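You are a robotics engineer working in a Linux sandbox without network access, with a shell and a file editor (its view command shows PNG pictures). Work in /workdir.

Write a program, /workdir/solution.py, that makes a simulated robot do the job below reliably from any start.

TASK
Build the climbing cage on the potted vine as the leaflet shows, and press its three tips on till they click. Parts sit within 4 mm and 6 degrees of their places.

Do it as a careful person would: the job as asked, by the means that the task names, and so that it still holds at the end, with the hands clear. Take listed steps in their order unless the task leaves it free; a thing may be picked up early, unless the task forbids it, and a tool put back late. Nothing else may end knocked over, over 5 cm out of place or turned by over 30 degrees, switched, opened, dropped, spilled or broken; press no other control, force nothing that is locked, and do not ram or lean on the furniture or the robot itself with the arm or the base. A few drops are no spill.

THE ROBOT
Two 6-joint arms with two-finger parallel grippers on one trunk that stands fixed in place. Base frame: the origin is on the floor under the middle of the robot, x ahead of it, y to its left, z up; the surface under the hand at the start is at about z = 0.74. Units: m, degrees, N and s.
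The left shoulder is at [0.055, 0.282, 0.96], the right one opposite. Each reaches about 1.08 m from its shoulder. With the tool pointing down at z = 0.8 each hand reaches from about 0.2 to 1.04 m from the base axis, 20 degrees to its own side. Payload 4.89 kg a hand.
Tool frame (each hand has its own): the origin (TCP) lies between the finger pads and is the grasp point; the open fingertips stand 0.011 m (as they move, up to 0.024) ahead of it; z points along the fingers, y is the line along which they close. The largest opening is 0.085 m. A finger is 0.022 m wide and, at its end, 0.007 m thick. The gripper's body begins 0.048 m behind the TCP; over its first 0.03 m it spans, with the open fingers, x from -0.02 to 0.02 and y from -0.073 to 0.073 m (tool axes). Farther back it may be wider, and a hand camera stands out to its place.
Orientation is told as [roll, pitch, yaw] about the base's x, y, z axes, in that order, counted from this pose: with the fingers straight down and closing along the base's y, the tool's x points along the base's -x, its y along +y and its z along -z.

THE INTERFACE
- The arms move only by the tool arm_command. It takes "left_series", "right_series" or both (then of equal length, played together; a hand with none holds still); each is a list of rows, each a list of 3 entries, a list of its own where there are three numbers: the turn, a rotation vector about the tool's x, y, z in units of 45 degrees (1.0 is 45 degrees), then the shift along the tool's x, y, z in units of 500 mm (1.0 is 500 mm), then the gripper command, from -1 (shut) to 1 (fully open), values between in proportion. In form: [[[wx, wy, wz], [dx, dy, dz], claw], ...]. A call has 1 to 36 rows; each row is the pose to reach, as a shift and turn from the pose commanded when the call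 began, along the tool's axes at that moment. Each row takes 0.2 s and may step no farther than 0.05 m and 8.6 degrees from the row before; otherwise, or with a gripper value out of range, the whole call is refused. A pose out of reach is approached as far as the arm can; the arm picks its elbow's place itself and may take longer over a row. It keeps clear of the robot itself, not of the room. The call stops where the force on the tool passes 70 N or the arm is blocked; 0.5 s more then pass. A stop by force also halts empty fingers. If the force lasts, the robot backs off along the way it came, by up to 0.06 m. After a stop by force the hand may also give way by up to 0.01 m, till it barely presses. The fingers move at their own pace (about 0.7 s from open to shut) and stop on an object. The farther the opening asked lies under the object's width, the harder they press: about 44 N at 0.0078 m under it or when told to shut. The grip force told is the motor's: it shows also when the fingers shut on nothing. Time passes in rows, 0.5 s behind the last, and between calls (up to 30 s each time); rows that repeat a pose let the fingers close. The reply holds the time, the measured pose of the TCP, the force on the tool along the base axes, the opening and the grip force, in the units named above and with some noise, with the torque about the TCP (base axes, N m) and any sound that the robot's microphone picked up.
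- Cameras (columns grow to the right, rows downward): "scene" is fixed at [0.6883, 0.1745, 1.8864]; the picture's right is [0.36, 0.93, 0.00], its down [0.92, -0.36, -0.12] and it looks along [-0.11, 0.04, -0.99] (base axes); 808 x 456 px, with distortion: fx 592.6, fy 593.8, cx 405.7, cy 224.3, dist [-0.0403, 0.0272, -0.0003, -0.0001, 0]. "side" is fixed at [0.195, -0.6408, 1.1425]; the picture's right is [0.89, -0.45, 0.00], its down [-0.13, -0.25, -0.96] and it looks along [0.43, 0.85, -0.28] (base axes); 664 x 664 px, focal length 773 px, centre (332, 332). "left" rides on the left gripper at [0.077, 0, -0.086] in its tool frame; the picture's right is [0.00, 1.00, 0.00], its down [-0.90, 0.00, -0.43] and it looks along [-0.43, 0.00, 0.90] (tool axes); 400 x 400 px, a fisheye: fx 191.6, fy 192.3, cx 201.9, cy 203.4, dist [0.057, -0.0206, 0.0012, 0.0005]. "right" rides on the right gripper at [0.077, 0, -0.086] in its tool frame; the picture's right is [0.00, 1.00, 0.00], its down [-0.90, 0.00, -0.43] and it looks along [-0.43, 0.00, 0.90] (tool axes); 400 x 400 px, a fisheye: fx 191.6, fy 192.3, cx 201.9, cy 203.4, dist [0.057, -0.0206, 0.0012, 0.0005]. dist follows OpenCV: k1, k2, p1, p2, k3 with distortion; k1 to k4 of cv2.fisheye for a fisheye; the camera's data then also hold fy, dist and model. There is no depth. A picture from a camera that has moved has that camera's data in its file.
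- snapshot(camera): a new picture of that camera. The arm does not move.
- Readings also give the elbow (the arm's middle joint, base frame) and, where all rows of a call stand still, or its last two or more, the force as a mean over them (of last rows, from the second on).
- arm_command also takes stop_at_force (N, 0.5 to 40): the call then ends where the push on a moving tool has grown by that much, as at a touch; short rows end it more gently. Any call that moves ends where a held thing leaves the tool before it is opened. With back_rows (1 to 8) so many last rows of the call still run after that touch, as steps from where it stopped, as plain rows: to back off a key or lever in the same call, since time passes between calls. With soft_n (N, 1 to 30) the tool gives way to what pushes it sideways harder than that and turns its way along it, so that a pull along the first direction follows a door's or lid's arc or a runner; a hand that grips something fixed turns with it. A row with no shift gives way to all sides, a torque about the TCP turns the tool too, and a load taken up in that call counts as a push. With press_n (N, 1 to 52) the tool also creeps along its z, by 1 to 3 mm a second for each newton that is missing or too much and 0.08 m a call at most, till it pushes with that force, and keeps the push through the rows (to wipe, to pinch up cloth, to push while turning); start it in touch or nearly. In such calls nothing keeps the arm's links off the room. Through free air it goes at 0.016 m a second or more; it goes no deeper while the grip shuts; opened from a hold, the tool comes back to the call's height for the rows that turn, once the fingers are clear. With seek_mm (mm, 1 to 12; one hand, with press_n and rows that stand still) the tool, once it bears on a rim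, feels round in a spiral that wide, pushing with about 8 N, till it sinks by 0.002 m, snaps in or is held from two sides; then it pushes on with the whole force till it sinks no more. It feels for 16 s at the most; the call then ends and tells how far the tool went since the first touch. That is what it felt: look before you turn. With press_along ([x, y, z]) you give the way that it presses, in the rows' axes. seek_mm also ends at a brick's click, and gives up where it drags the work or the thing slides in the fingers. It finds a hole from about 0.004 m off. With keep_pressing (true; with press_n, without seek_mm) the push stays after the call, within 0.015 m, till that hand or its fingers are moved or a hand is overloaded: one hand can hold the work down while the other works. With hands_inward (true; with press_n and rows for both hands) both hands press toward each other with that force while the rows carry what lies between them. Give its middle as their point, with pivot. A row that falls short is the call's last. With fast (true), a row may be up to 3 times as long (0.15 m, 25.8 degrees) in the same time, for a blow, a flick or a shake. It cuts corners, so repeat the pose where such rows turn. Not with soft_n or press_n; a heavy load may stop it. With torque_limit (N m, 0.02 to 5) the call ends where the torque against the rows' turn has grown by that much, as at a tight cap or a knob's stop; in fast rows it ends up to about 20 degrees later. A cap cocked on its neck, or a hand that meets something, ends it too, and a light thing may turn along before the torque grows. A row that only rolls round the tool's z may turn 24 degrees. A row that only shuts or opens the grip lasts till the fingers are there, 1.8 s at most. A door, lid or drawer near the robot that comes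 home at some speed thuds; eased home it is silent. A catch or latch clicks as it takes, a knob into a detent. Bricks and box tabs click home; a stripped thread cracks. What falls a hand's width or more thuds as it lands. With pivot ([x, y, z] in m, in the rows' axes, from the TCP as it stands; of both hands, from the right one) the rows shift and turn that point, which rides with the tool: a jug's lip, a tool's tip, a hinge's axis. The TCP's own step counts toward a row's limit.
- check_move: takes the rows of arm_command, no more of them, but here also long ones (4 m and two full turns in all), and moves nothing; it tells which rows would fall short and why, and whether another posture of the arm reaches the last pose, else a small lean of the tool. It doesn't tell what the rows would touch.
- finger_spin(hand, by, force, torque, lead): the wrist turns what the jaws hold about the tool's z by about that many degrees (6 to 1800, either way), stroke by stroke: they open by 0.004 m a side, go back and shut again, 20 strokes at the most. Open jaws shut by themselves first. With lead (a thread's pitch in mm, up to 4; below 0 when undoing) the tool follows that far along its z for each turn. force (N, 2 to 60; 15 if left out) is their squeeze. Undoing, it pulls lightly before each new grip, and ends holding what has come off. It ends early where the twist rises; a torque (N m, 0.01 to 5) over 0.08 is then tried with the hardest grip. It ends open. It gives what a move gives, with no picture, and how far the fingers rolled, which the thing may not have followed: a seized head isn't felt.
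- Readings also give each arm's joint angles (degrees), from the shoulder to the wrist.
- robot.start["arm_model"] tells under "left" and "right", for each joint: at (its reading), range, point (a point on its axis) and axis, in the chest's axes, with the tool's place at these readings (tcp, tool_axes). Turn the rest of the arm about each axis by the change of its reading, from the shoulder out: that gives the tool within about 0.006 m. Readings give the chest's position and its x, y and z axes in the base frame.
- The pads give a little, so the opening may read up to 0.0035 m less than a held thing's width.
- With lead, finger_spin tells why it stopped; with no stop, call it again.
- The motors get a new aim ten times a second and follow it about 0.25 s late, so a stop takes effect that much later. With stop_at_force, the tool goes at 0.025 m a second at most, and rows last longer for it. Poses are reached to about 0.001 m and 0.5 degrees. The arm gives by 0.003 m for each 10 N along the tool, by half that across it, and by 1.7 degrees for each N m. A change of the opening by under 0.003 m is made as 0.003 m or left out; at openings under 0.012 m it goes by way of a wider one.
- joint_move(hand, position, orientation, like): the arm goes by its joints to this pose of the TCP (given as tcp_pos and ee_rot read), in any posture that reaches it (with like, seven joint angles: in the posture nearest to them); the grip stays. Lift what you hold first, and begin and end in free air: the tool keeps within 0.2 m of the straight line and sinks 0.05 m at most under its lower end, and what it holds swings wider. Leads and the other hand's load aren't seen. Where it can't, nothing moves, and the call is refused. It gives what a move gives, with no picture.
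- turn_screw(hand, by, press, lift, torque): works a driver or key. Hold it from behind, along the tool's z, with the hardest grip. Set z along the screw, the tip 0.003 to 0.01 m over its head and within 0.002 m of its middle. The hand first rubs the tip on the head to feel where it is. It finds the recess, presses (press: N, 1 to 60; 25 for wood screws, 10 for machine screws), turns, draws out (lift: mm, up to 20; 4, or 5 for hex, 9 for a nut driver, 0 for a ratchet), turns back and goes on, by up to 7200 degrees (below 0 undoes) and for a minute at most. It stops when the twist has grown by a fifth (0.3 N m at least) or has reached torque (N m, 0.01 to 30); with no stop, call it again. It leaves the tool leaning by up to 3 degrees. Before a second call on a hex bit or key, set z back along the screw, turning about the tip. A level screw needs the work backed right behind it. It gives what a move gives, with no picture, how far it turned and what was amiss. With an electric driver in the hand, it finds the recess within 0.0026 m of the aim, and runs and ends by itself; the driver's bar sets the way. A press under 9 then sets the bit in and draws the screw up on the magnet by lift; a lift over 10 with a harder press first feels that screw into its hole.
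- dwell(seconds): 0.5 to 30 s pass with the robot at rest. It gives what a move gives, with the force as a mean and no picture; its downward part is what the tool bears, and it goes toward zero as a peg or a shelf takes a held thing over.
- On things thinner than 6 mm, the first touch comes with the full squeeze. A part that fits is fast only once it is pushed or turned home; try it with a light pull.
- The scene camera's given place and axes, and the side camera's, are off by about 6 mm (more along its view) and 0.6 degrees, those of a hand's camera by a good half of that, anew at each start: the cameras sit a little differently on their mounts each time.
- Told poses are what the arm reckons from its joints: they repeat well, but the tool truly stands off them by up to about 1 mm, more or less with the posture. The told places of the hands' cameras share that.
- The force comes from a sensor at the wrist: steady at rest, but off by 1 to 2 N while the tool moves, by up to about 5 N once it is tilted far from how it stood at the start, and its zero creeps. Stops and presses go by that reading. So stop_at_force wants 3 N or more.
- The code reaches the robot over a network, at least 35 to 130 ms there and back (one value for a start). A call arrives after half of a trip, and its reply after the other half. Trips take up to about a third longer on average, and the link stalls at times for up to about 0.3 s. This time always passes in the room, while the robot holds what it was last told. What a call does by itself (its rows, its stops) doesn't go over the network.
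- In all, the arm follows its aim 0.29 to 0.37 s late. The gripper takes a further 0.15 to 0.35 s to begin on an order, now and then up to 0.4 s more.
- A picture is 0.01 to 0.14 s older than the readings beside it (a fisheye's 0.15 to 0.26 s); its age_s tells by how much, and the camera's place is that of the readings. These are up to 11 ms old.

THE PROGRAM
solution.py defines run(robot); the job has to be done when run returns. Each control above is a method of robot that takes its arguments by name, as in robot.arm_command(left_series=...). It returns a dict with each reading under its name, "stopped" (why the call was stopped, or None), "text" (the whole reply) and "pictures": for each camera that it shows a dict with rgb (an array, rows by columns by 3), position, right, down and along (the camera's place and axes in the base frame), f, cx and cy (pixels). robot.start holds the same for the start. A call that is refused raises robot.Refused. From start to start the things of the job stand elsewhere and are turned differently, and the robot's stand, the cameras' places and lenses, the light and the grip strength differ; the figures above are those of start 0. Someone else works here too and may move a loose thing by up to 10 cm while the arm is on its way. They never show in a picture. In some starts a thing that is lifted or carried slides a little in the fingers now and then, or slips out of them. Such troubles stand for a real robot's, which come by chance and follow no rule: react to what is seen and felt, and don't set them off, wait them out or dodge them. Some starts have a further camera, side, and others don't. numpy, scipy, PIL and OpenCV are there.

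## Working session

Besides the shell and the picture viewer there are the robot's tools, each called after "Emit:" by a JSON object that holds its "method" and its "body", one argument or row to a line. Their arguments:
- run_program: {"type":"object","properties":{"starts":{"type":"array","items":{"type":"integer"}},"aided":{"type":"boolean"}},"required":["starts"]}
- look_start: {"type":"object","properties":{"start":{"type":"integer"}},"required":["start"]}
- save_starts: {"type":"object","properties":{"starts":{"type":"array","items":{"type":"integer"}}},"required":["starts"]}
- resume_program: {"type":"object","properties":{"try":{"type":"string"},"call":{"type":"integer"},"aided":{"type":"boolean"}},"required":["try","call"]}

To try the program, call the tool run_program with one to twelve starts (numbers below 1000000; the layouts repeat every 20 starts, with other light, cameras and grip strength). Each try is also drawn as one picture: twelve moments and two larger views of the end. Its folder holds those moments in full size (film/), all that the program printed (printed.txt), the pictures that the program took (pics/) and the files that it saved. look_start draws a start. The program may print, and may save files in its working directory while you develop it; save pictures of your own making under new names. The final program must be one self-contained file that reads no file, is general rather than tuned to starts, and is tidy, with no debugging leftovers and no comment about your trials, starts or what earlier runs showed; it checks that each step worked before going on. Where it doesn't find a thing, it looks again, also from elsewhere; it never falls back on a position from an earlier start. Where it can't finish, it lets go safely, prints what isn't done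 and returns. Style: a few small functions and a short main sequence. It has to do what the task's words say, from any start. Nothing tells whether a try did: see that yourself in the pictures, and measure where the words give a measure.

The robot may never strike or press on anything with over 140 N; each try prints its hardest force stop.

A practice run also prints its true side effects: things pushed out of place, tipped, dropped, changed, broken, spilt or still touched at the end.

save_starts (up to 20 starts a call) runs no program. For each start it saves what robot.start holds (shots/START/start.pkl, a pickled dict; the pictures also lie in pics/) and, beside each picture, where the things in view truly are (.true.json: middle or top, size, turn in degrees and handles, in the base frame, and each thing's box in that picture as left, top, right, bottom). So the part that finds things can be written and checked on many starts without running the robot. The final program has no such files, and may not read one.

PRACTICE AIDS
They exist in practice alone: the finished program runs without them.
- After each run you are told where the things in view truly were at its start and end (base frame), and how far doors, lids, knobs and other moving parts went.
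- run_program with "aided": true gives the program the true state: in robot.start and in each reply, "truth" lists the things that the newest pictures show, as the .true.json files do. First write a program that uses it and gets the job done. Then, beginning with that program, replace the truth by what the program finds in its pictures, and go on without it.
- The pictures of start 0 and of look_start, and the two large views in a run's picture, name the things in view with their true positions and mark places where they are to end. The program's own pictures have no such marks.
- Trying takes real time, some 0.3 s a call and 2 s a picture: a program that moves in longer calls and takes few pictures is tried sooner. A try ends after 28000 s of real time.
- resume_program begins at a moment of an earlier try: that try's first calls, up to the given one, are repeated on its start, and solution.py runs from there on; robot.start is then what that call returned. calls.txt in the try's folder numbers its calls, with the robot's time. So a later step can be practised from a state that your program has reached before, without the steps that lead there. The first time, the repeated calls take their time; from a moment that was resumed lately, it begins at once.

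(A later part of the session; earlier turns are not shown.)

```bash
cd /workdir && ls && wc -l src/* && cat dev/mk.sh && cat src/a_geom.py src/b_shapes.py
```

```text
dev
log.txt
pics
runs
shots
solution.py
src
start0
v
   81 src/a_geom.py
  164 src/b_shapes.py
  227 src/c_vision.py
  245 src/d_arm.py
  144 src/e_look.py
  218 src/f_task.py
 1079 total
#!/bin/bash
cd /workdir; cat src/[a-z]_*.py > solution.py
[ "$1" != final ] && cat dev/dbg.py >> solution.py
python3 -c "import solution" && wc -l solution.py
"""Builds the climbing cage on the potted vine: long stakes, hoop, short stakes, hoop, tips."""
import re
from copy import copy
from dataclasses import dataclass
from itertools import product
from typing import Callable

import cv2
import numpy as np
from scipy.linalg import block_diag
from scipy.spatial.transform import Rotation

MM = 0.001
UP = np.array([0.0, 0.0, 1.0])
TOOL_DOWN = np.diag([-1.0, 1.0, -1.0])


class Trouble(Exception):
    """A step did not work out."""


# ---------------------------------------------------------------- poses

def unit(v):
    return v / np.maximum(np.linalg.norm(v, axis=-1, keepdims=True), 1e-12)


def pose(place=(0, 0, 0), axes=np.eye(3)):
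    result = np.eye(4)
    result[:3, :3], result[:3, 3] = axes, place
    return result


def turn(order, *degrees):
    return Rotation.from_euler(order, np.squeeze(degrees), degrees=True).as_matrix()


def spun(degrees):
    return pose(axes=turn("z", degrees))


def nudge(step):
    """The pose of a shift (step[:3]) and a rotation vector (step[3:])."""
    return pose(step[:3], cv2.Rodrigues(np.asarray(step[3:], float))[0])


def slack(shift, tilt, spin=None, rise=None):
    """The nudges that a pose may take, as columns; given in mm and degrees."""
    return np.diag(np.r_[np.array([shift, shift, rise or shift]) * MM, np.radians([tilt, tilt, spin or tilt])])


def riding(rider, frame):
    """The matrix that turns nudges of the frame into those of a pose that rides on it."""
    seen = np.linalg.inv(rider) @ frame
    axes = seen[:3, :3]
    return np.block([[axes, np.cross(seen[:3, 3], axes.T).T], [0 * axes, axes]])


def shifted(start, by):
    return pose(by) @ start


def apply(frame, points):
    return points @ frame[:3, :3].T + frame[:3, 3]


def bearing(v):
    return np.degrees(np.arctan2(v[1], v[0]))


def wrapped(degrees, period=360):
    return (degrees + period / 2) % period - period / 2


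def lean(part_pose, against=UP):
    return np.degrees(np.arccos(np.clip(part_pose[:3, 2] @ against, -1, 1)))


def apart(a, b):
    return np.linalg.norm(a[:3, 3] - b[:3, 3])


# ---------------------------------------------------------------- colours (white-balanced pixels)

def ramp(x, zero, one):
    return np.clip((x - zero) / (one - zero), 0, 1)


def chroma(rgb):
    """How much greener than red, and greener than blue, the pixels are."""
    logs = np.log(rgb + 0.04)
    return logs[..., 1] - logs[..., 0], logs[..., 1] - logs[..., 2]


def green(rgb):
    u, v = chroma(rgb)
    return ramp(u - 0.2 * v, 0.03, 0.17)


def lime(rgb):
    u, v = chroma(rgb)
    return ramp(v, 0.25, 0.5) * ramp(u, -0.1, 0) * ramp(u - 0.2 * v, 0.2, 0.1)


def orange(rgb):
    u, v = chroma(rgb)
    return ramp(-u - 0.12 * v, 0.2, 0.4)


# ---------------------------------------------------------------- the kit

TABLE = 0.74
BOARD_HEIGHT = 9 * MM
BOARD_HALF = np.array([85, 95]) * MM
CAGE_RADIUS = 55 * MM
PEG_SEAT = 90 * MM
SPIGOT = 28 * MM
HOOP_HEIGHT = 12 * MM
FINGER_REACH = 24 * MM
FINGER_HALF = 11 * MM
THIRDS = np.array([turn("z", 120 * i)[:, 0] for i in range(3)])


@dataclass(eq=False)
class Kind:
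    name: str
    colour: Callable
    skin: np.ndarray        # surface points with their normals
    core: np.ndarray        # points well inside
    width: float            # across, where the fingers hold it
    attitudes: list         # ways to rest, as poses about a point on the search level
    grasps: list = ()       # (cost, tool pose in the part's frame), good for mounting it
    rough_grasps: list = ()  # the same, good only for laying it down elsewhere
    shoulder: float = 0.0   # height of the foot of its spigot


@dataclass(eq=False)
class Part:
    kind: Kind
    pose: np.ndarray        # in the base frame, or in the tool frame while held
    holder: object = None   # the hand that holds it
    match: float = 0.0      # share of its outline that the last fit found
    edges: int = 0          # number of outline points that the last fit found

    @property
    def middle(self):
        return apply(self.pose, self.kind.core.mean(0))

    @property
    def evidence(self):
        return self.match ** 2 * self.edges


def lathe(profile, centre=(0, 0, 0)):
    """Surface points with their normals of a (radius, height) profile in mm, turned about z."""
    profile = np.array(profile, float)
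    runs = np.diff(profile, axis=0)
    slopes = np.unwrap(np.arctan2(-runs[:, 0], runs[:, 1]))
    stations = []
    for start, run, slope, following in zip(profile, runs, slopes, [*slopes[1:], -np.inf]):
        count = max(1, round(np.linalg.norm(run) / 1.2))
        stations += [(*(start + run * (k + 0.5) / count), slope) for k in range(count)]
        stations += [(*(start + run), s) for s in np.arange(slope + 0.05, max(slope, following), 0.1)]
    r, h, s = np.array(stations).T[:, :, None]
    a = np.linspace(0, 2 * np.pi, int(max(60, 4 * r.max())), endpoint=False)
    points = np.stack([r * np.cos(a), r * np.sin(a), h + 0 * a], -1) * MM + centre
    normals = np.stack([np.cos(s) * np.cos(a), np.cos(s) * np.sin(a), np.sin(s) + 0 * a], -1)
    return np.concatenate([points, normals], -1).reshape(-1, 6)


def stake_skin(foot, shoulder, centre=(0, 0, 0)):
    return lathe([(6, foot), (7.5, foot), (7.5, shoulder), (4, shoulder), (4, shoulder + 21),
                  (2.9, shoulder + 26), (1.5, shoulder + 28), (1, shoulder + 28)], centre)


def along_axis(low, high):
    return np.outer(np.arange(low, high + 1, 6) * MM, UP)


def resting(anchor, leans, headings):
    """Poses that put the part's anchor point at the origin."""
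    return [pose(axes=turn("yz", a, b)) @ pose(-np.array(anchor) * MM) for a in leans for b in headings]


def tool_axes(heading, tilt, spin=0):
    """Fingers down, tilted toward the heading; without spin the camera is on the low side."""
    return turn("yz", -tilt, heading) @ TOOL_DOWN @ turn("z", spin)


def slant_grasps(*choices):
    """From all round the part: the leading corner of the pads that deep past its axis, at that height."""
    return [(cost, spun(heading) @ pose(np.array([depth, 0, height]) * MM, tool_axes(0, tilt))
             @ pose([FINGER_HALF, 0, -FINGER_REACH]))
            for cost, tilt, depth, height in choices for heading in range(0, 360, 15)]


def top_grasps(height, depths, tilts, spins, cost=0):
    """On a lying part: the fingertips that deep past the point of its axis at that height."""
    return [(cost + abs(tilt - 90) / 15 + depths[0] - depth,
             pose(height * MM * UP, tool_axes(0, tilt, spin)) @ pose((depth * MM - FINGER_REACH) * UP))
            for tilt in tilts for spin in spins for depth in depths]


def make_stake(name, colour, shoulder):
    grasps = slant_grasps((0, 30, 17, shoulder - 30), (3, 40, 17, shoulder - 28), (12, 45, 6, shoulder - 16))
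    rough = top_grasps(shoulder / 2 + 5, (6, 4), range(45, 150, 15), (0, 180))
    attitudes = resting((0, 0, 4), [0], [0]) + resting((0, 0, shoulder / 2), [90], range(0, 360, 10))
    return Kind(name, colour, stake_skin(0, shoulder), along_axis(4, shoulder + 22), 15 * MM,
                attitudes, grasps, rough, shoulder * MM)


def make_hoop():
    ring = lathe([(55, 0), (59, 0), (59, 12), (51, 12), (51, 0), (55, 0)])
    eyes = np.vstack([lathe([(5, 0), (10, 0), (10, 12), (5, 12)], CAGE_RADIUS * d) for d in THIRDS])
    core = np.array([turn("z", a) @ [55, 0, 6] for a in range(0, 360, 10) if a % 120] +
                    [turn("z", a) @ [r, 0, 6] for a in (0, 120, 240) for r in (48, 62)]) * MM
    grasps = [(cost, spun(eye + off) @ pose([CAGE_RADIUS, 0, FINGER_REACH + 2 * MM], tool_axes(side, 0)))
              for eye in (0, 120, 240) for cost, off in ((0, 60), (6, 35), (6, 85)) for side in (90, -90)]
    attitudes = [pose([-CAGE_RADIUS, 0, -4 * MM]) @ spun(a) for a in range(0, 120, 10)]
    return Kind("hoop", green, np.vstack([ring, eyes]), core, 8 * MM, attitudes, grasps, grasps)


def make_tip():
    dome = [(10 * np.cos(a), 18 + 10 * np.sin(a)) for a in np.linspace(0, 1.5, 16)]
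    skin = lathe([(5, 0), (10, 0), *dome])
    grasps = slant_grasps((0, 45, 8.5, 17.5), (3, 55, 8.5, 19.5))
    rough = top_grasps(10, (8, 6, 4), range(45, 150, 15), (0, 180)) + top_grasps(14, (8, 5), [90], (90, -90), 7)
    attitudes = resting((0, 0, 6), [0], [0]) + resting((0, 0, 14), [90, 55, 130], range(0, 360, 30))
    return Kind("tip", orange, skin, along_axis(8, 20), 20 * MM, attitudes, grasps, rough)


def make_pot():
    """The pot is known by its three pegs; its frame lies on the table."""
    skin = np.vstack([stake_skin(79, 90, CAGE_RADIUS * d) for d in THIRDS])
    core = np.vstack([along_axis(84, 110) + CAGE_RADIUS * d for d in THIRDS])
    return Kind("potted vine", green, skin, core, 15 * MM, resting((55, 0, 85), [0], range(0, 360, 6)))


LONG_STAKE = make_stake("long stake", green, 100)
SHORT_STAKE = make_stake("short stake", lime, 65)
HOOP, TIP, POT = make_hoop(), make_tip(), make_pot()
LEAFLET = [LONG_STAKE] * 3 + [HOOP] + [SHORT_STAKE] * 3 + [HOOP] + [TIP] * 3

HOOP_LEVELS = (190 * MM, 267 * MM)
LEVELS = {LONG_STAKE: PEG_SEAT, SHORT_STAKE: 202 * MM, TIP: 279 * MM}
```

```bash
cd /workdir && cat src/c_vision.py
```

```text
# ---------------------------------------------------------------- pictures

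FAR = 9.0


def hand_boxes(opening):
    """The gripper as boxes (low corner, high corner) in the tool frame."""
    half = opening / MM / 2
    ahead = 24 - 13 * (half / 42.5) ** 3
    side = [([-11, half, ahead - 6], [11, half + 7, ahead]),
            ([-11, half, ahead - 39], [11, half + 14, ahead - 6]),
            ([-20, half, -48], [20, half + 30, ahead - 39]),
            ([-20, half, -85], [20, max(68, half + 31), -40])]
    mirrored = [([a[0], -b[1], a[2]], [b[0], -a[1], b[2]]) for a, b in side]
    middle = [([-20, -43, -85], [20, 43, -48]), ([-57, -40, -190], [40, 40, -78]),
              ([40, -15, -130], [101, 15, -80])]
    return np.array(side + mirrored + middle) * MM


def box_points(box, count=2):
    steps = np.array(list(product(np.linspace(0, 1, count), repeat=3)))
    return box[0] + steps * (box[1] - box[0])


class Picture:
    """One shot of a hand's fisheye camera, white-balanced on the table."""

    def __init__(self, hand, data):
        self.hand, self.tools = hand, {h: h.tool for h in (hand, hand.other)}
        axes = Rotation.from_matrix(np.column_stack([data["right"], data["down"], data["along"]]))
        self.told = pose(data["position"], axes.as_matrix())
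        self.focal = np.array([data["f"], data["fy"]])
        self.centre = np.array([data["cx"], data["cy"]])
        self.distortion = np.r_[data["dist"][::-1], 1]
        self.rgb = data["rgb"] / self.white(data["rgb"].astype(np.float32))
        self.open_view = self.past([h for h in self.tools if h is hand or h.load])
        self.masks = {}

    @staticmethod
    def white(rgb):
        pixels = rgb[rgb.max(-1) > 0.6 * np.percentile(rgb.max(-1), 95)]
        return np.median(pixels[np.ptp(pixels, axis=1) <= 0.25 * pixels.max(1)], axis=0)

    @property
    def frame(self):
        return self.told @ self.hand.mount

    def project(self, local):
        radius = np.hypot(local[..., 0], local[..., 1]) + 1e-12
        angle = np.minimum(np.arctan2(radius, local[..., 2]), 1.5)
        scale = angle * np.polyval(self.distortion, angle ** 2) / radius
        return local[..., :2] * scale[..., None] * self.focal + self.centre

    def past(self, hands):
        """1 where the picture shows the room, 0 on these grippers and outside the lens."""
        mask = np.zeros(self.rgb.shape[:2], np.uint8)
        cv2.circle(mask[4:-4, 4:-4], tuple(int(c) - 4 for c in self.centre), int(1.12 * self.focal[0]), 1, -1)
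        for hand in hands:
            for box in hand_boxes(hand.gap)[:9]:
                corners = self.project(apply(np.linalg.inv(self.frame) @ hand.tool, box_points(box, 3)))
                cv2.fillConvexPoly(mask, cv2.convexHull(np.round(corners).astype(np.int32)), 0)
        return mask

    def to_camera(self, part):
        return np.linalg.inv(self.frame) @ (self.tools[part.holder] @ part.pose if part.holder else part.pose)

    def mask(self, colour):
        if colour not in self.masks:
            self.masks[colour] = cv2.GaussianBlur(colour(cv2.GaussianBlur(self.rgb, (0, 0), 0.8)), (0, 0), 1.2)
        return self.masks[colour]


def pick(image, pixels):
    """The image's values at the nearest pixels; its border stands for all beyond it."""
    index = np.clip(np.round(pixels).astype(int), 0, np.array(image.shape[1::-1]) - 1)
    return image[index[..., 1], index[..., 0]]


def shown(pictures, colour, points):
    """How well the pictures agree that these places have the colour, from 0 to 1."""
    total = count = 0
    for picture in pictures:
        pixels = picture.project(apply(np.linalg.inv(picture.frame), points))
        seen = pick(picture.open_view, pixels)
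        total, count = total + seen * pick(picture.mask(colour), pixels), count + seen
    return total / np.maximum(count, 0.7 * len(pictures))


# ---------------------------------------------------------------- fitting outlines

def depth_map(picture, parts):
    """How far off the parts are at each pixel; FAR where there is none."""
    depth = np.full(picture.rgb.shape[:2], FAR, np.float32)
    for part in parts:
        local = apply(picture.to_camera(part), part.kind.skin[:, :3])
        index = np.clip(np.round(picture.project(local)).astype(int), 0, np.array(depth.shape[::-1]) - 1)
        np.minimum.at(depth, (index[:, 1], index[:, 0]), np.linalg.norm(local, axis=1).astype(np.float32))
    return cv2.morphologyEx(depth, cv2.MORPH_OPEN, np.ones((5, 5), np.uint8))


def outline(picture, part, depths):
    """The part's visible outline: its points, their pixels, the outward directions in the picture,
    and how far each point moves outward there when it shifts along the camera's axes."""
    frame, skin = picture.to_camera(part), part.kind.skin
    rays = unit(skin[:, :3] + frame[:3, :3].T @ frame[:3, 3])
    grazed = skin[abs(np.sum(rays * skin[:, 3:], 1)) < 0.052]
    local, normals = apply(frame, grazed[:, :3]), grazed[:, 3:] @ frame[:3, :3].T
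    pixels = picture.project(local)
    slopes = np.stack([picture.project(local + 1e-6 * axis) - pixels for axis in np.eye(3)], -1) / 1e-6
    tangents = np.einsum("nij,nj->ni", slopes, np.cross(normals, local))
    outward = unit(tangents[:, ::-1] * [1, -1])
    outward *= np.sign(np.einsum("ni,nij,nj->n", outward, slopes, normals))[:, None]
    beside, distance = pixels + 2.5 * outward, np.linalg.norm(local, axis=1)
    clear = pick(picture.open_view, pixels) & pick(picture.open_view, beside)
    for colour, depth in depths.items():
        clear &= pick(depth, beside) == FAR if colour is part.kind.colour else pick(depth, pixels) > distance
    keep = np.flatnonzero(clear)
    keep = keep[np.unique(np.round(pixels[keep] / 1.2) @ [1, 1000], return_index=True)[1]]
    return grazed[keep, :3], pixels[keep], outward[keep], np.einsum("ni,nij->nj", outward[keep], slopes[keep])


def edge_offsets(picture, colour, pixels, outward, reach):
    """How many pixels outward the colour ends at each outline point, and whether it does."""
    steps = np.arange(-reach - 2, reach + 2.01, 0.5)
    lines = pixels[:, None] + steps[:, None] * outward[:, None]
    across = outward[:, None, ::-1] * [0.7, -0.7]
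    rgb = sum(cv2.remap(picture.rgb, (lines + k * across).astype(np.float32), None, cv2.INTER_LINEAR)
              for k in (-1, 0, 1)) / 3
    likeness = colour(rgb)
    ends = likeness[:, :-8] * (1 - likeness[:, 8:])
    contrast = rgb[:, :-8] - rgb[:, 8:]
    sharpness = np.sum((rgb[:, 3:-5] - rgb[:, 5:-3]) * unit(contrast), -1)
    best = np.argmax(ends * sharpness * (1 - 0.5 * (steps[4:-4] / reach) ** 2), 1)
    rows = np.arange(len(pixels))
    window = np.sum(rgb[rows[:, None], best[:, None] + np.arange(9)] * contrast[rows, best][:, None], -1)
    weights = np.clip(-np.diff(window), 0, None) ** 2 + 1e-12
    offsets = steps[best + 4] + weights @ np.arange(-1.75, 2, 0.5) / weights.sum(1)
    return offsets, (ends[rows, best] > 0.25) & (np.linalg.norm(contrast[rows, best], axis=1) > 0.04)


def edge_equations(parts, pictures, reach, others):
    """Linear equations for nudges of the parts, then of each picture's camera, and last for how
    much all outlines swell in the pictures; also grades the parts."""
    columns, everything = 6 * (len(parts) + len(pictures)) + 1, [*parts, *others]
    blocks, offsets, tally = [np.zeros((0, columns))], [np.zeros(0)], np.zeros((len(parts), 2))
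    for k, picture in enumerate(pictures, len(parts)):
        depths = {colour: depth_map(picture, [p for p in everything if p.kind.colour is colour])
                  for colour in {part.kind.colour for part in everything}}
        for i, part in enumerate(parts):
            points, pixels, outward, slopes = outline(picture, part, depths)
            if not len(points):
                continue
            off, found = edge_offsets(picture, part.kind.colour, pixels, outward, reach)
            tally[i] += np.sum(found & (abs(off) < 1)), len(off)
            frame, points, slopes = picture.to_camera(part), points[found], slopes[found]
            own, block = slopes @ frame[:3, :3], np.zeros((len(points), columns))
            block[:, 6 * i:6 * i + 6] = np.hstack([own, np.cross(points, own)])
            block[:, 6 * k:6 * k + 6] = -np.hstack([slopes, np.cross(apply(frame, points), slopes)])
            block[:, -1] = 1
            blocks.append(block)
            offsets.append(off[found])
    for part, (found, expected) in zip(parts, tally):
        part.match, part.edges = found / max(expected, 20), int(found)
    return np.vstack(blocks), np.concatenate(offsets)


def fit(parts, pictures, leeway, reaches=(8, 5, 3, 2, 2), others=(), wobble=0.3, misplaced=0):
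    """Moves the parts onto their outlines, as far as the leeway (nudges as columns) lets them.
    Each camera may be off by wobble mm, and all alike by misplaced mm: gives that common nudge."""
    pictures, common = [copy(picture) for picture in pictures], slack(misplaced, 0.08 * misplaced)
    cameras = np.c_[block_diag(*[slack(wobble, 0.08 * wobble)] * len(pictures)), np.tile(common, (len(pictures), 1))]
    basis = block_diag(leeway, cameras, 0.5)
    moved = np.zeros(basis.shape[1])
    for reach in reaches:
        slopes, offsets = edge_equations(parts, pictures, reach, others)
        slopes, step = slopes @ basis, np.zeros(len(moved))
        for _ in range(4):
            weights = 1 / (1 + ((offsets - slopes @ step) / (0.25 * reach)) ** 2)
            step = np.linalg.solve(slopes.T @ (slopes * weights[:, None]) + np.eye(len(moved)),
                                   slopes.T @ (weights * offsets) - moved)
        moved[:-1] += step[:-1]
        nudges = [nudge(row) for row in (basis @ step)[:-1].reshape(-1, 6)]
        for part, change in zip(parts, nudges):
            part.pose = part.pose @ change
        for picture, change in zip(pictures, nudges[len(parts):]):
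            picture.told = picture.told @ change
    return nudge(common @ moved[-7:-1])


def guesses(kind, pictures, level, centre, span):
    """Groups of rival poses, one group for each place where the pictures suggest such a part."""
    xs, ys = (np.arange(c - s, c + s, 3 * MM) for c, s in zip(centre, span))
    grid = np.stack([*np.meshgrid(xs, ys), np.full((len(ys), len(xs)), level)], -1).reshape(-1, 3)
    likeness = shown(pictures, kind.colour, grid)
    seeds = grid[np.argsort(-likeness)[:min(2500, np.sum(likeness > 0.35))]]
    cores = np.array([apply(attitude, kind.core) for attitude in kind.attitudes])
    scores = np.array([shown(pictures, kind.colour, seeds[:, None] + core).mean(-1) for core in cores])
    middles = cores.mean(1)[:, None, :2] + seeds[:, :2]
    while scores.size and scores.max() > 0.5:
        best = np.unravel_index(scores.argmax(), scores.shape)
        distance = np.linalg.norm(middles - middles[best], axis=-1)
        near = np.where(distance < 15 * MM, scores, 0)
        rivals = [a for a in np.argsort(-near.max(1)) if near[a].max() > 0.85 * scores[best]]
        yield [shifted(kind.attitudes[a], seeds[near[a].argmax()]) for a in rivals]
        scores[distance < max(18 * MM, 0.4 * np.ptp(cores[best[0]], axis=0)[:2].max())] = 0


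def find(kind, pictures, level, centre, span, count, tries=3, others=()):
    """Up to count parts of the kind that rest about that level, within span of the centre."""
    leeway = slack(10, 0.01, 10, 3) if kind.name == POT.name else slack(10, 20)
    found = []
    for _, rivals in zip(range(count + 5), guesses(kind, pictures, level, centre, span)):
        parts = [Part(kind, rival) for rival in rivals[:tries]]
        for part in parts:
            fit([part], pictures, leeway, (7, 5, 3, 3, 2, 2), others)
        found.append(max(parts, key=lambda part: part.evidence))
    return distinct([part for part in found if part.match > 0.3])[:count]


def distinct(parts):
    """The parts, best seen first, without the doubles."""
    kept = []
    for part in sorted(parts, key=lambda part: -part.evidence):
        if all(np.linalg.norm(part.middle - other.middle) > 14 * MM for other in kept):
            kept.append(part)
    return kept
```

```bash
cd /workdir && cat src/d_arm.py
```

```text
# ---------------------------------------------------------------- the hands

WIDEST = 85 * MM
NARROW = 20 * MM
SHELF = (0.70, 1.32)        # no part of an arm goes both beyond this x and above this z


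class Link:
    """The robot, with its newest readings and all that it has heard."""

    def __init__(self, robot):
        self.robot, self.reply, self.heard = robot, robot.start, []

    def ask(self, control, **arguments):
        try:
            reply = getattr(self.robot, control)(**arguments)
        except self.robot.Refused as refusal:
            raise Trouble(f"{control} was refused: {refusal}") from refusal
        self.reply = {**self.reply, **reply}
        self.heard += re.findall(r"heard: (.*)", reply["text"])
        return reply


class Hand:
    def __init__(self, link, name):
        self.link, self.name = link, name
        self.side = 1 if name == "left" else -1
        self.base = np.add(link.reply["chest position"], link.reply["arm_model"][name]["point"][0])
        self.rest = pose([0.40, 0.09 + 0.42 * self.side, 1.08], tool_axes(0, 0))
        self.mount = np.eye(4)
        self.opening = NARROW
        self.load = self.other = None

    def read(self, what):
        return np.array(self.link.reply[f"{self.name}_{what}"])

    @property
    def tool(self):
        return pose(self.read("tcp_pos"), turn("xyz", self.read("ee_rot")) @ TOOL_DOWN)

    @property
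    def gap(self):
        return float(self.read("finger_gap"))

    def body(self):
        """The hand and forearm as balls (x, y, z, radius)."""
        grip = np.array([(0, y, z, r) for y, z, r in ((12, 5, 22), (-12, 5, 22), (30, -45, 35), (-30, -45, 35),
                                                      (0, -100, 55), (0, -160, 55))] + [(80, 0, -105, 30)]) * MM
        joints = self.posture(self.tool)[0]
        return np.r_[np.c_[apply(self.tool, grip[:, :3]), grip[:, 3]], np.c_[joints, np.full(len(joints), 0.065)]]

    def posture(self, tool):
        """For a tool pose: points of the wrist and forearm, the arm's stretch, its heading, the wrist's roll."""
        wrist = tool[:3, 3] - 0.242 * tool[:3, 2]
        out = (wrist - self.base)[:2]
        heading = bearing(out) + self.side * np.degrees(np.arcsin(0.134 / max(np.linalg.norm(out), 0.135)))
        normal = turn("z", heading)[:, 1]
        forward = unit(np.cross(tool[:3, 2], normal))
        knuckle = wrist - 0.1 * forward
        reach = knuckle + self.side * 0.134 * normal - self.base
        stretch = np.linalg.norm(reach)
        elbow = reach / 2 + np.cross(unit(reach), normal) * np.sqrt(max(0.409 ** 2 - stretch ** 2 / 4, 0))
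        forearm = self.base + reach + np.outer([0, 0.2, 0.4, 0.6], elbow - reach)
        roll = bearing([-tool[:3, 0] @ forward, tool[:3, 1] @ forward])
        return np.vstack([wrist, knuckle, forearm]), stretch, heading, -roll

    def line(self, start, end, step=30 * MM):
        """Poses from start to end; the hand turns the way that keeps the wrist's roll in range."""
        ends = []
        for tool in (start, end):
            swing = Rotation.align_vectors([tool[:3, 2]], [-UP])[0]
            _, _, heading, roll = self.posture(tool)
            yaw = heading + roll + wrapped(bearing(swing.inv().apply(-tool[:3, 0])) - heading - roll)
            ends.append(np.r_[tool[:3, 3], swing.as_rotvec(degrees=True), yaw])
        change = ends[1] - ends[0]
        count = int(max(apart(start, end) / step, (np.linalg.norm(change[3:6]) + abs(change[6])) / 7)) + 1
        return [pose(x[:3], Rotation.from_rotvec(x[3:6], degrees=True).as_matrix() @ tool_axes(x[6], 0))
                for x in np.linspace(*ends, count + 1)[1:]]

    def follow(self, path, **options):
        """Runs along the poses; tells whether the hand got there unstopped."""
        size = 36 if options else 22
        for first in range(0, len(path), size):
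            steps = [np.linalg.inv(self.tool) @ goal for goal in path[first:first + size]]
            rows = [[(Rotation.from_matrix(s[:3, :3]).as_rotvec(degrees=True) / 45).tolist(),
                     (s[:3, 3] / 0.5).tolist(), 2 * self.opening / WIDEST - 1] for s in steps]
            if self.link.ask("arm_command", **{f"{self.name}_series": rows}, **options)["stopped"]:
                return False
        return True

    def move(self, *goals, step=30 * MM):
        path = [self.tool]
        for goal in goals:
            path += self.line(path[-1], goal, step)
        if not self.follow(path[1:]) or apart(self.tool, goals[-1]) > 8 * MM:
            raise Trouble(f"the {self.name} hand did not get there: {self.link.reply['stopped']}")

    def feel(self, goal, force, step=1.2 * MM):
        """Creeps toward the goal till it meets that force; tells how far it stayed short."""
        self.follow(self.line(self.tool, goal, step), stop_at_force=force)
        return apart(self.tool, goal)

    def press_down(self, force):
        self.follow([self.tool] * 10, press_n=force, press_along=(-self.tool[2, :3]).tolist())

    def grip(self, opening):
        self.opening = opening
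        self.follow([self.tool])

    def snapshot(self):
        return Picture(self, self.link.ask("snapshot", camera=self.name)["pictures"][self.name])

    def look(self):
        self.link.ask("dwell", seconds=0.5)
        return self.snapshot()


# ---------------------------------------------------------------- what stands where

class Bench:
    """What is known of the table."""

    def __init__(self, robot):
        self.link = Link(robot)
        self.hands = left, right = Hand(self.link, "left"), Hand(self.link, "right")
        left.other, right.other = right, left
        self.pot = None
        self.board = None
        self.loose = []
        self.mounted = []       # (post, part) in the leaflet's order; hoops have no post

    def cage(self):
        return [self.pot] + [part for _, part in self.mounted] if self.pot else []

    def floor(self, points):
        """The height under the points: of the table, the stake board or the things along the back."""
        if self.board is None:
            return TABLE
        local = apply(np.linalg.inv(self.board), points)
        behind = points[:, 0] - self.board[0, 3] - BOARD_HALF[0] - 60 * MM
        back = np.clip(2.7 * behind, 0, np.where(points[:, 1] > self.pot.pose[1, 3], 0.27, 0.05))
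        return self.board[2, 3] - BOARD_HEIGHT * (abs(local[:, :2]) > BOARD_HALF + 3 * MM).any(1) + back

    def obstacles(self, but=()):
        """Everything in the way, as balls (x, y, z, radius)."""
        groups = [(apply(part.pose, part.kind.core), part.kind.width / 2 + MM)
                  for part in self.loose + self.cage() if part not in but]
        if self.pot:
            wall = [turn("z", a) @ [r, 0, z] for a in range(0, 360, 10) for r, z in ((66, 78), (64, 60), (58, 30))]
            soil = [turn("z", a) @ [r, 0, 68] for a in range(0, 360, 20) for r in (20, 40, 55)]
            leaves = [turn("z", a) @ [r, 0, z] for a in (60, 180, 300) for r, z in ((38, 130), (15, 152))]
            groups += [(apply(self.pot.pose, np.array(points) * MM), radius * MM)
                       for points, radius in ((wall + soil, 9), (leaves, 18))]
        if self.board is not None:
            pegs = np.array(list(product((0, 58), (-62, 0, 62), (5, 14)))) * MM
            groups.append((apply(self.board, pegs), 5 * MM))
        return np.vstack([np.zeros((0, 4))] + [np.c_[points, np.full(len(points), r)] for points, r in groups])

    def home(self, kind, post, tier=None):
        """Where that part belongs by the leaflet; tier counts the parts of its kind below it."""
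        if kind is HOOP:
            tier = sum(part.kind is HOOP for _, part in self.mounted) if tier is None else tier
            return self.pot.pose @ pose(HOOP_LEVELS[tier] * UP)
        return self.pot.pose @ pose(CAGE_RADIUS * THIRDS[post] + LEVELS[kind] * UP)

    def seat(self, kind, post):
        """Where that part belongs as the spigots were last seen, and how far they stand above that."""
        if kind is LONG_STAKE:
            return self.home(kind, post), SPIGOT
        stakes = {p: part for p, part in self.mounted if part.kind.shoulder}
        tops = np.array([apply(stakes[p].pose, (stakes[p].kind.shoulder + 22 * MM) * UP) for p in range(3)])
        if kind is not HOOP:
            return pose(tops[post] + (HOOP_HEIGHT - 22 * MM) * UP), SPIGOT - HOOP_HEIGHT
        around = np.sum(((tops - tops.mean(0)) @ [1, 1j, 0]) / (THIRDS @ [1, 1j, 0]))
        return pose(tops.mean(0) - 22 * MM * UP) @ spun(np.degrees(np.angle(around))), SPIGOT

    def straighten(self):
        """Takes the mounted parts to be just where the leaflet has them."""
        for index, (post, part) in enumerate(self.mounted):
            part.pose = self.home(part.kind, post, LEAFLET[:index].count(HOOP))


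class Space:
    """Judges poses of one hand, opened so far, against what is on the bench."""

    def __init__(self, bench, hand, opening, but=(), load=None):
        self.bench, self.hand, self.load = bench, hand, load
        self.balls = np.r_[bench.obstacles(but), hand.other.body()]
        self.boxes = hand_boxes(opening)
        self.corners = np.vstack([box_points(box, 3) for box in self.boxes])

    def room(self, tool):
        """The least distance to anything in the way; negative if the pose can't be had."""
        joints, stretch, _, roll = self.hand.posture(tool)
        corners = apply(tool, self.corners)
        if (not 0.2 < stretch < 0.795 or abs(roll) > 168 or lean(tool) < 112
                or np.any((joints[:, 0] + 0.06 > SHELF[0]) & (joints[:, 2] + 0.06 > SHELF[1]))
                or np.any(corners[:, 2] < self.bench.floor(corners) + 0.3 * MM)
                or joints[:, 2].min() < TABLE + 0.1 or joints[:, 0].max() > 0.86):
            return -1.0
        local = apply(np.linalg.inv(tool), self.balls[:, :3])[:, None]
        outside = np.maximum(np.maximum(self.boxes[:, 0] - local, local - self.boxes[:, 1]), 0)
        gaps = [np.linalg.norm(outside, axis=-1), np.linalg.norm(self.balls[:, None, :3] - joints, axis=-1) - 0.065]
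        if self.load:
            core = apply(tool @ self.load.pose, self.load.kind.core)
            gaps.append(np.linalg.norm(self.balls[:, None, :3] - core, axis=-1) - self.load.kind.width / 2)
        return np.min(np.hstack(gaps).min(1) - self.balls[:, 3])

    def merit(self, *tools):
        """Higher for poses with more room and an easier posture; -inf if one of them can't be had."""
        room = 1.0
        for tool in tools:
            room = min(room, self.room(tool))
            if room < MM:
                return -np.inf
        _, stretch, _, roll = self.hand.posture(tools[0])
        return min(room / MM, 14) - abs(roll) / 40 - 60 * max(stretch - 0.72, 0)


def travel(bench, hand, goal):
    """Takes the hand to the goal, straight if the way is free, else over the top or round the front."""
    space, start = Space(bench, hand, hand.opening, load=hand.load), hand.tool
    needed = min(15 * MM, 0.8 * space.room(start), 0.8 * space.room(goal))
    low = min(start[2, 3], goal[2, 3])
    routes = [[]] + [[shifted(end, [-back * (end[0, 3] > 0.38), 0, max(height - end[2, 3], 0)]) for end in (start, goal)]
                     for back in (0, 0.07, 0.15) for height in np.arange(low + 0.04, max(1.19, low + 0.05), 0.04)]

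    def room_along(route):
        stops = [start, *route, goal]
        return min(space.room(tool) for a, b in zip(stops, stops[1:]) for tool in hand.line(a, b, 15 * MM))

    rooms = []
    for route in routes:
        rooms.append(room_along(route))
        if rooms[-1] >= needed and rooms[-1] > 0:
            break
    if max(rooms) < min(0, needed):
        raise Trouble(f"no free way for the {hand.name} hand")
    hand.move(*routes[int(np.argmax(rooms))], goal)


def park(bench, hand):
    if apart(hand.tool, hand.rest) > 10 * MM:
        travel(bench, hand, hand.rest)
```

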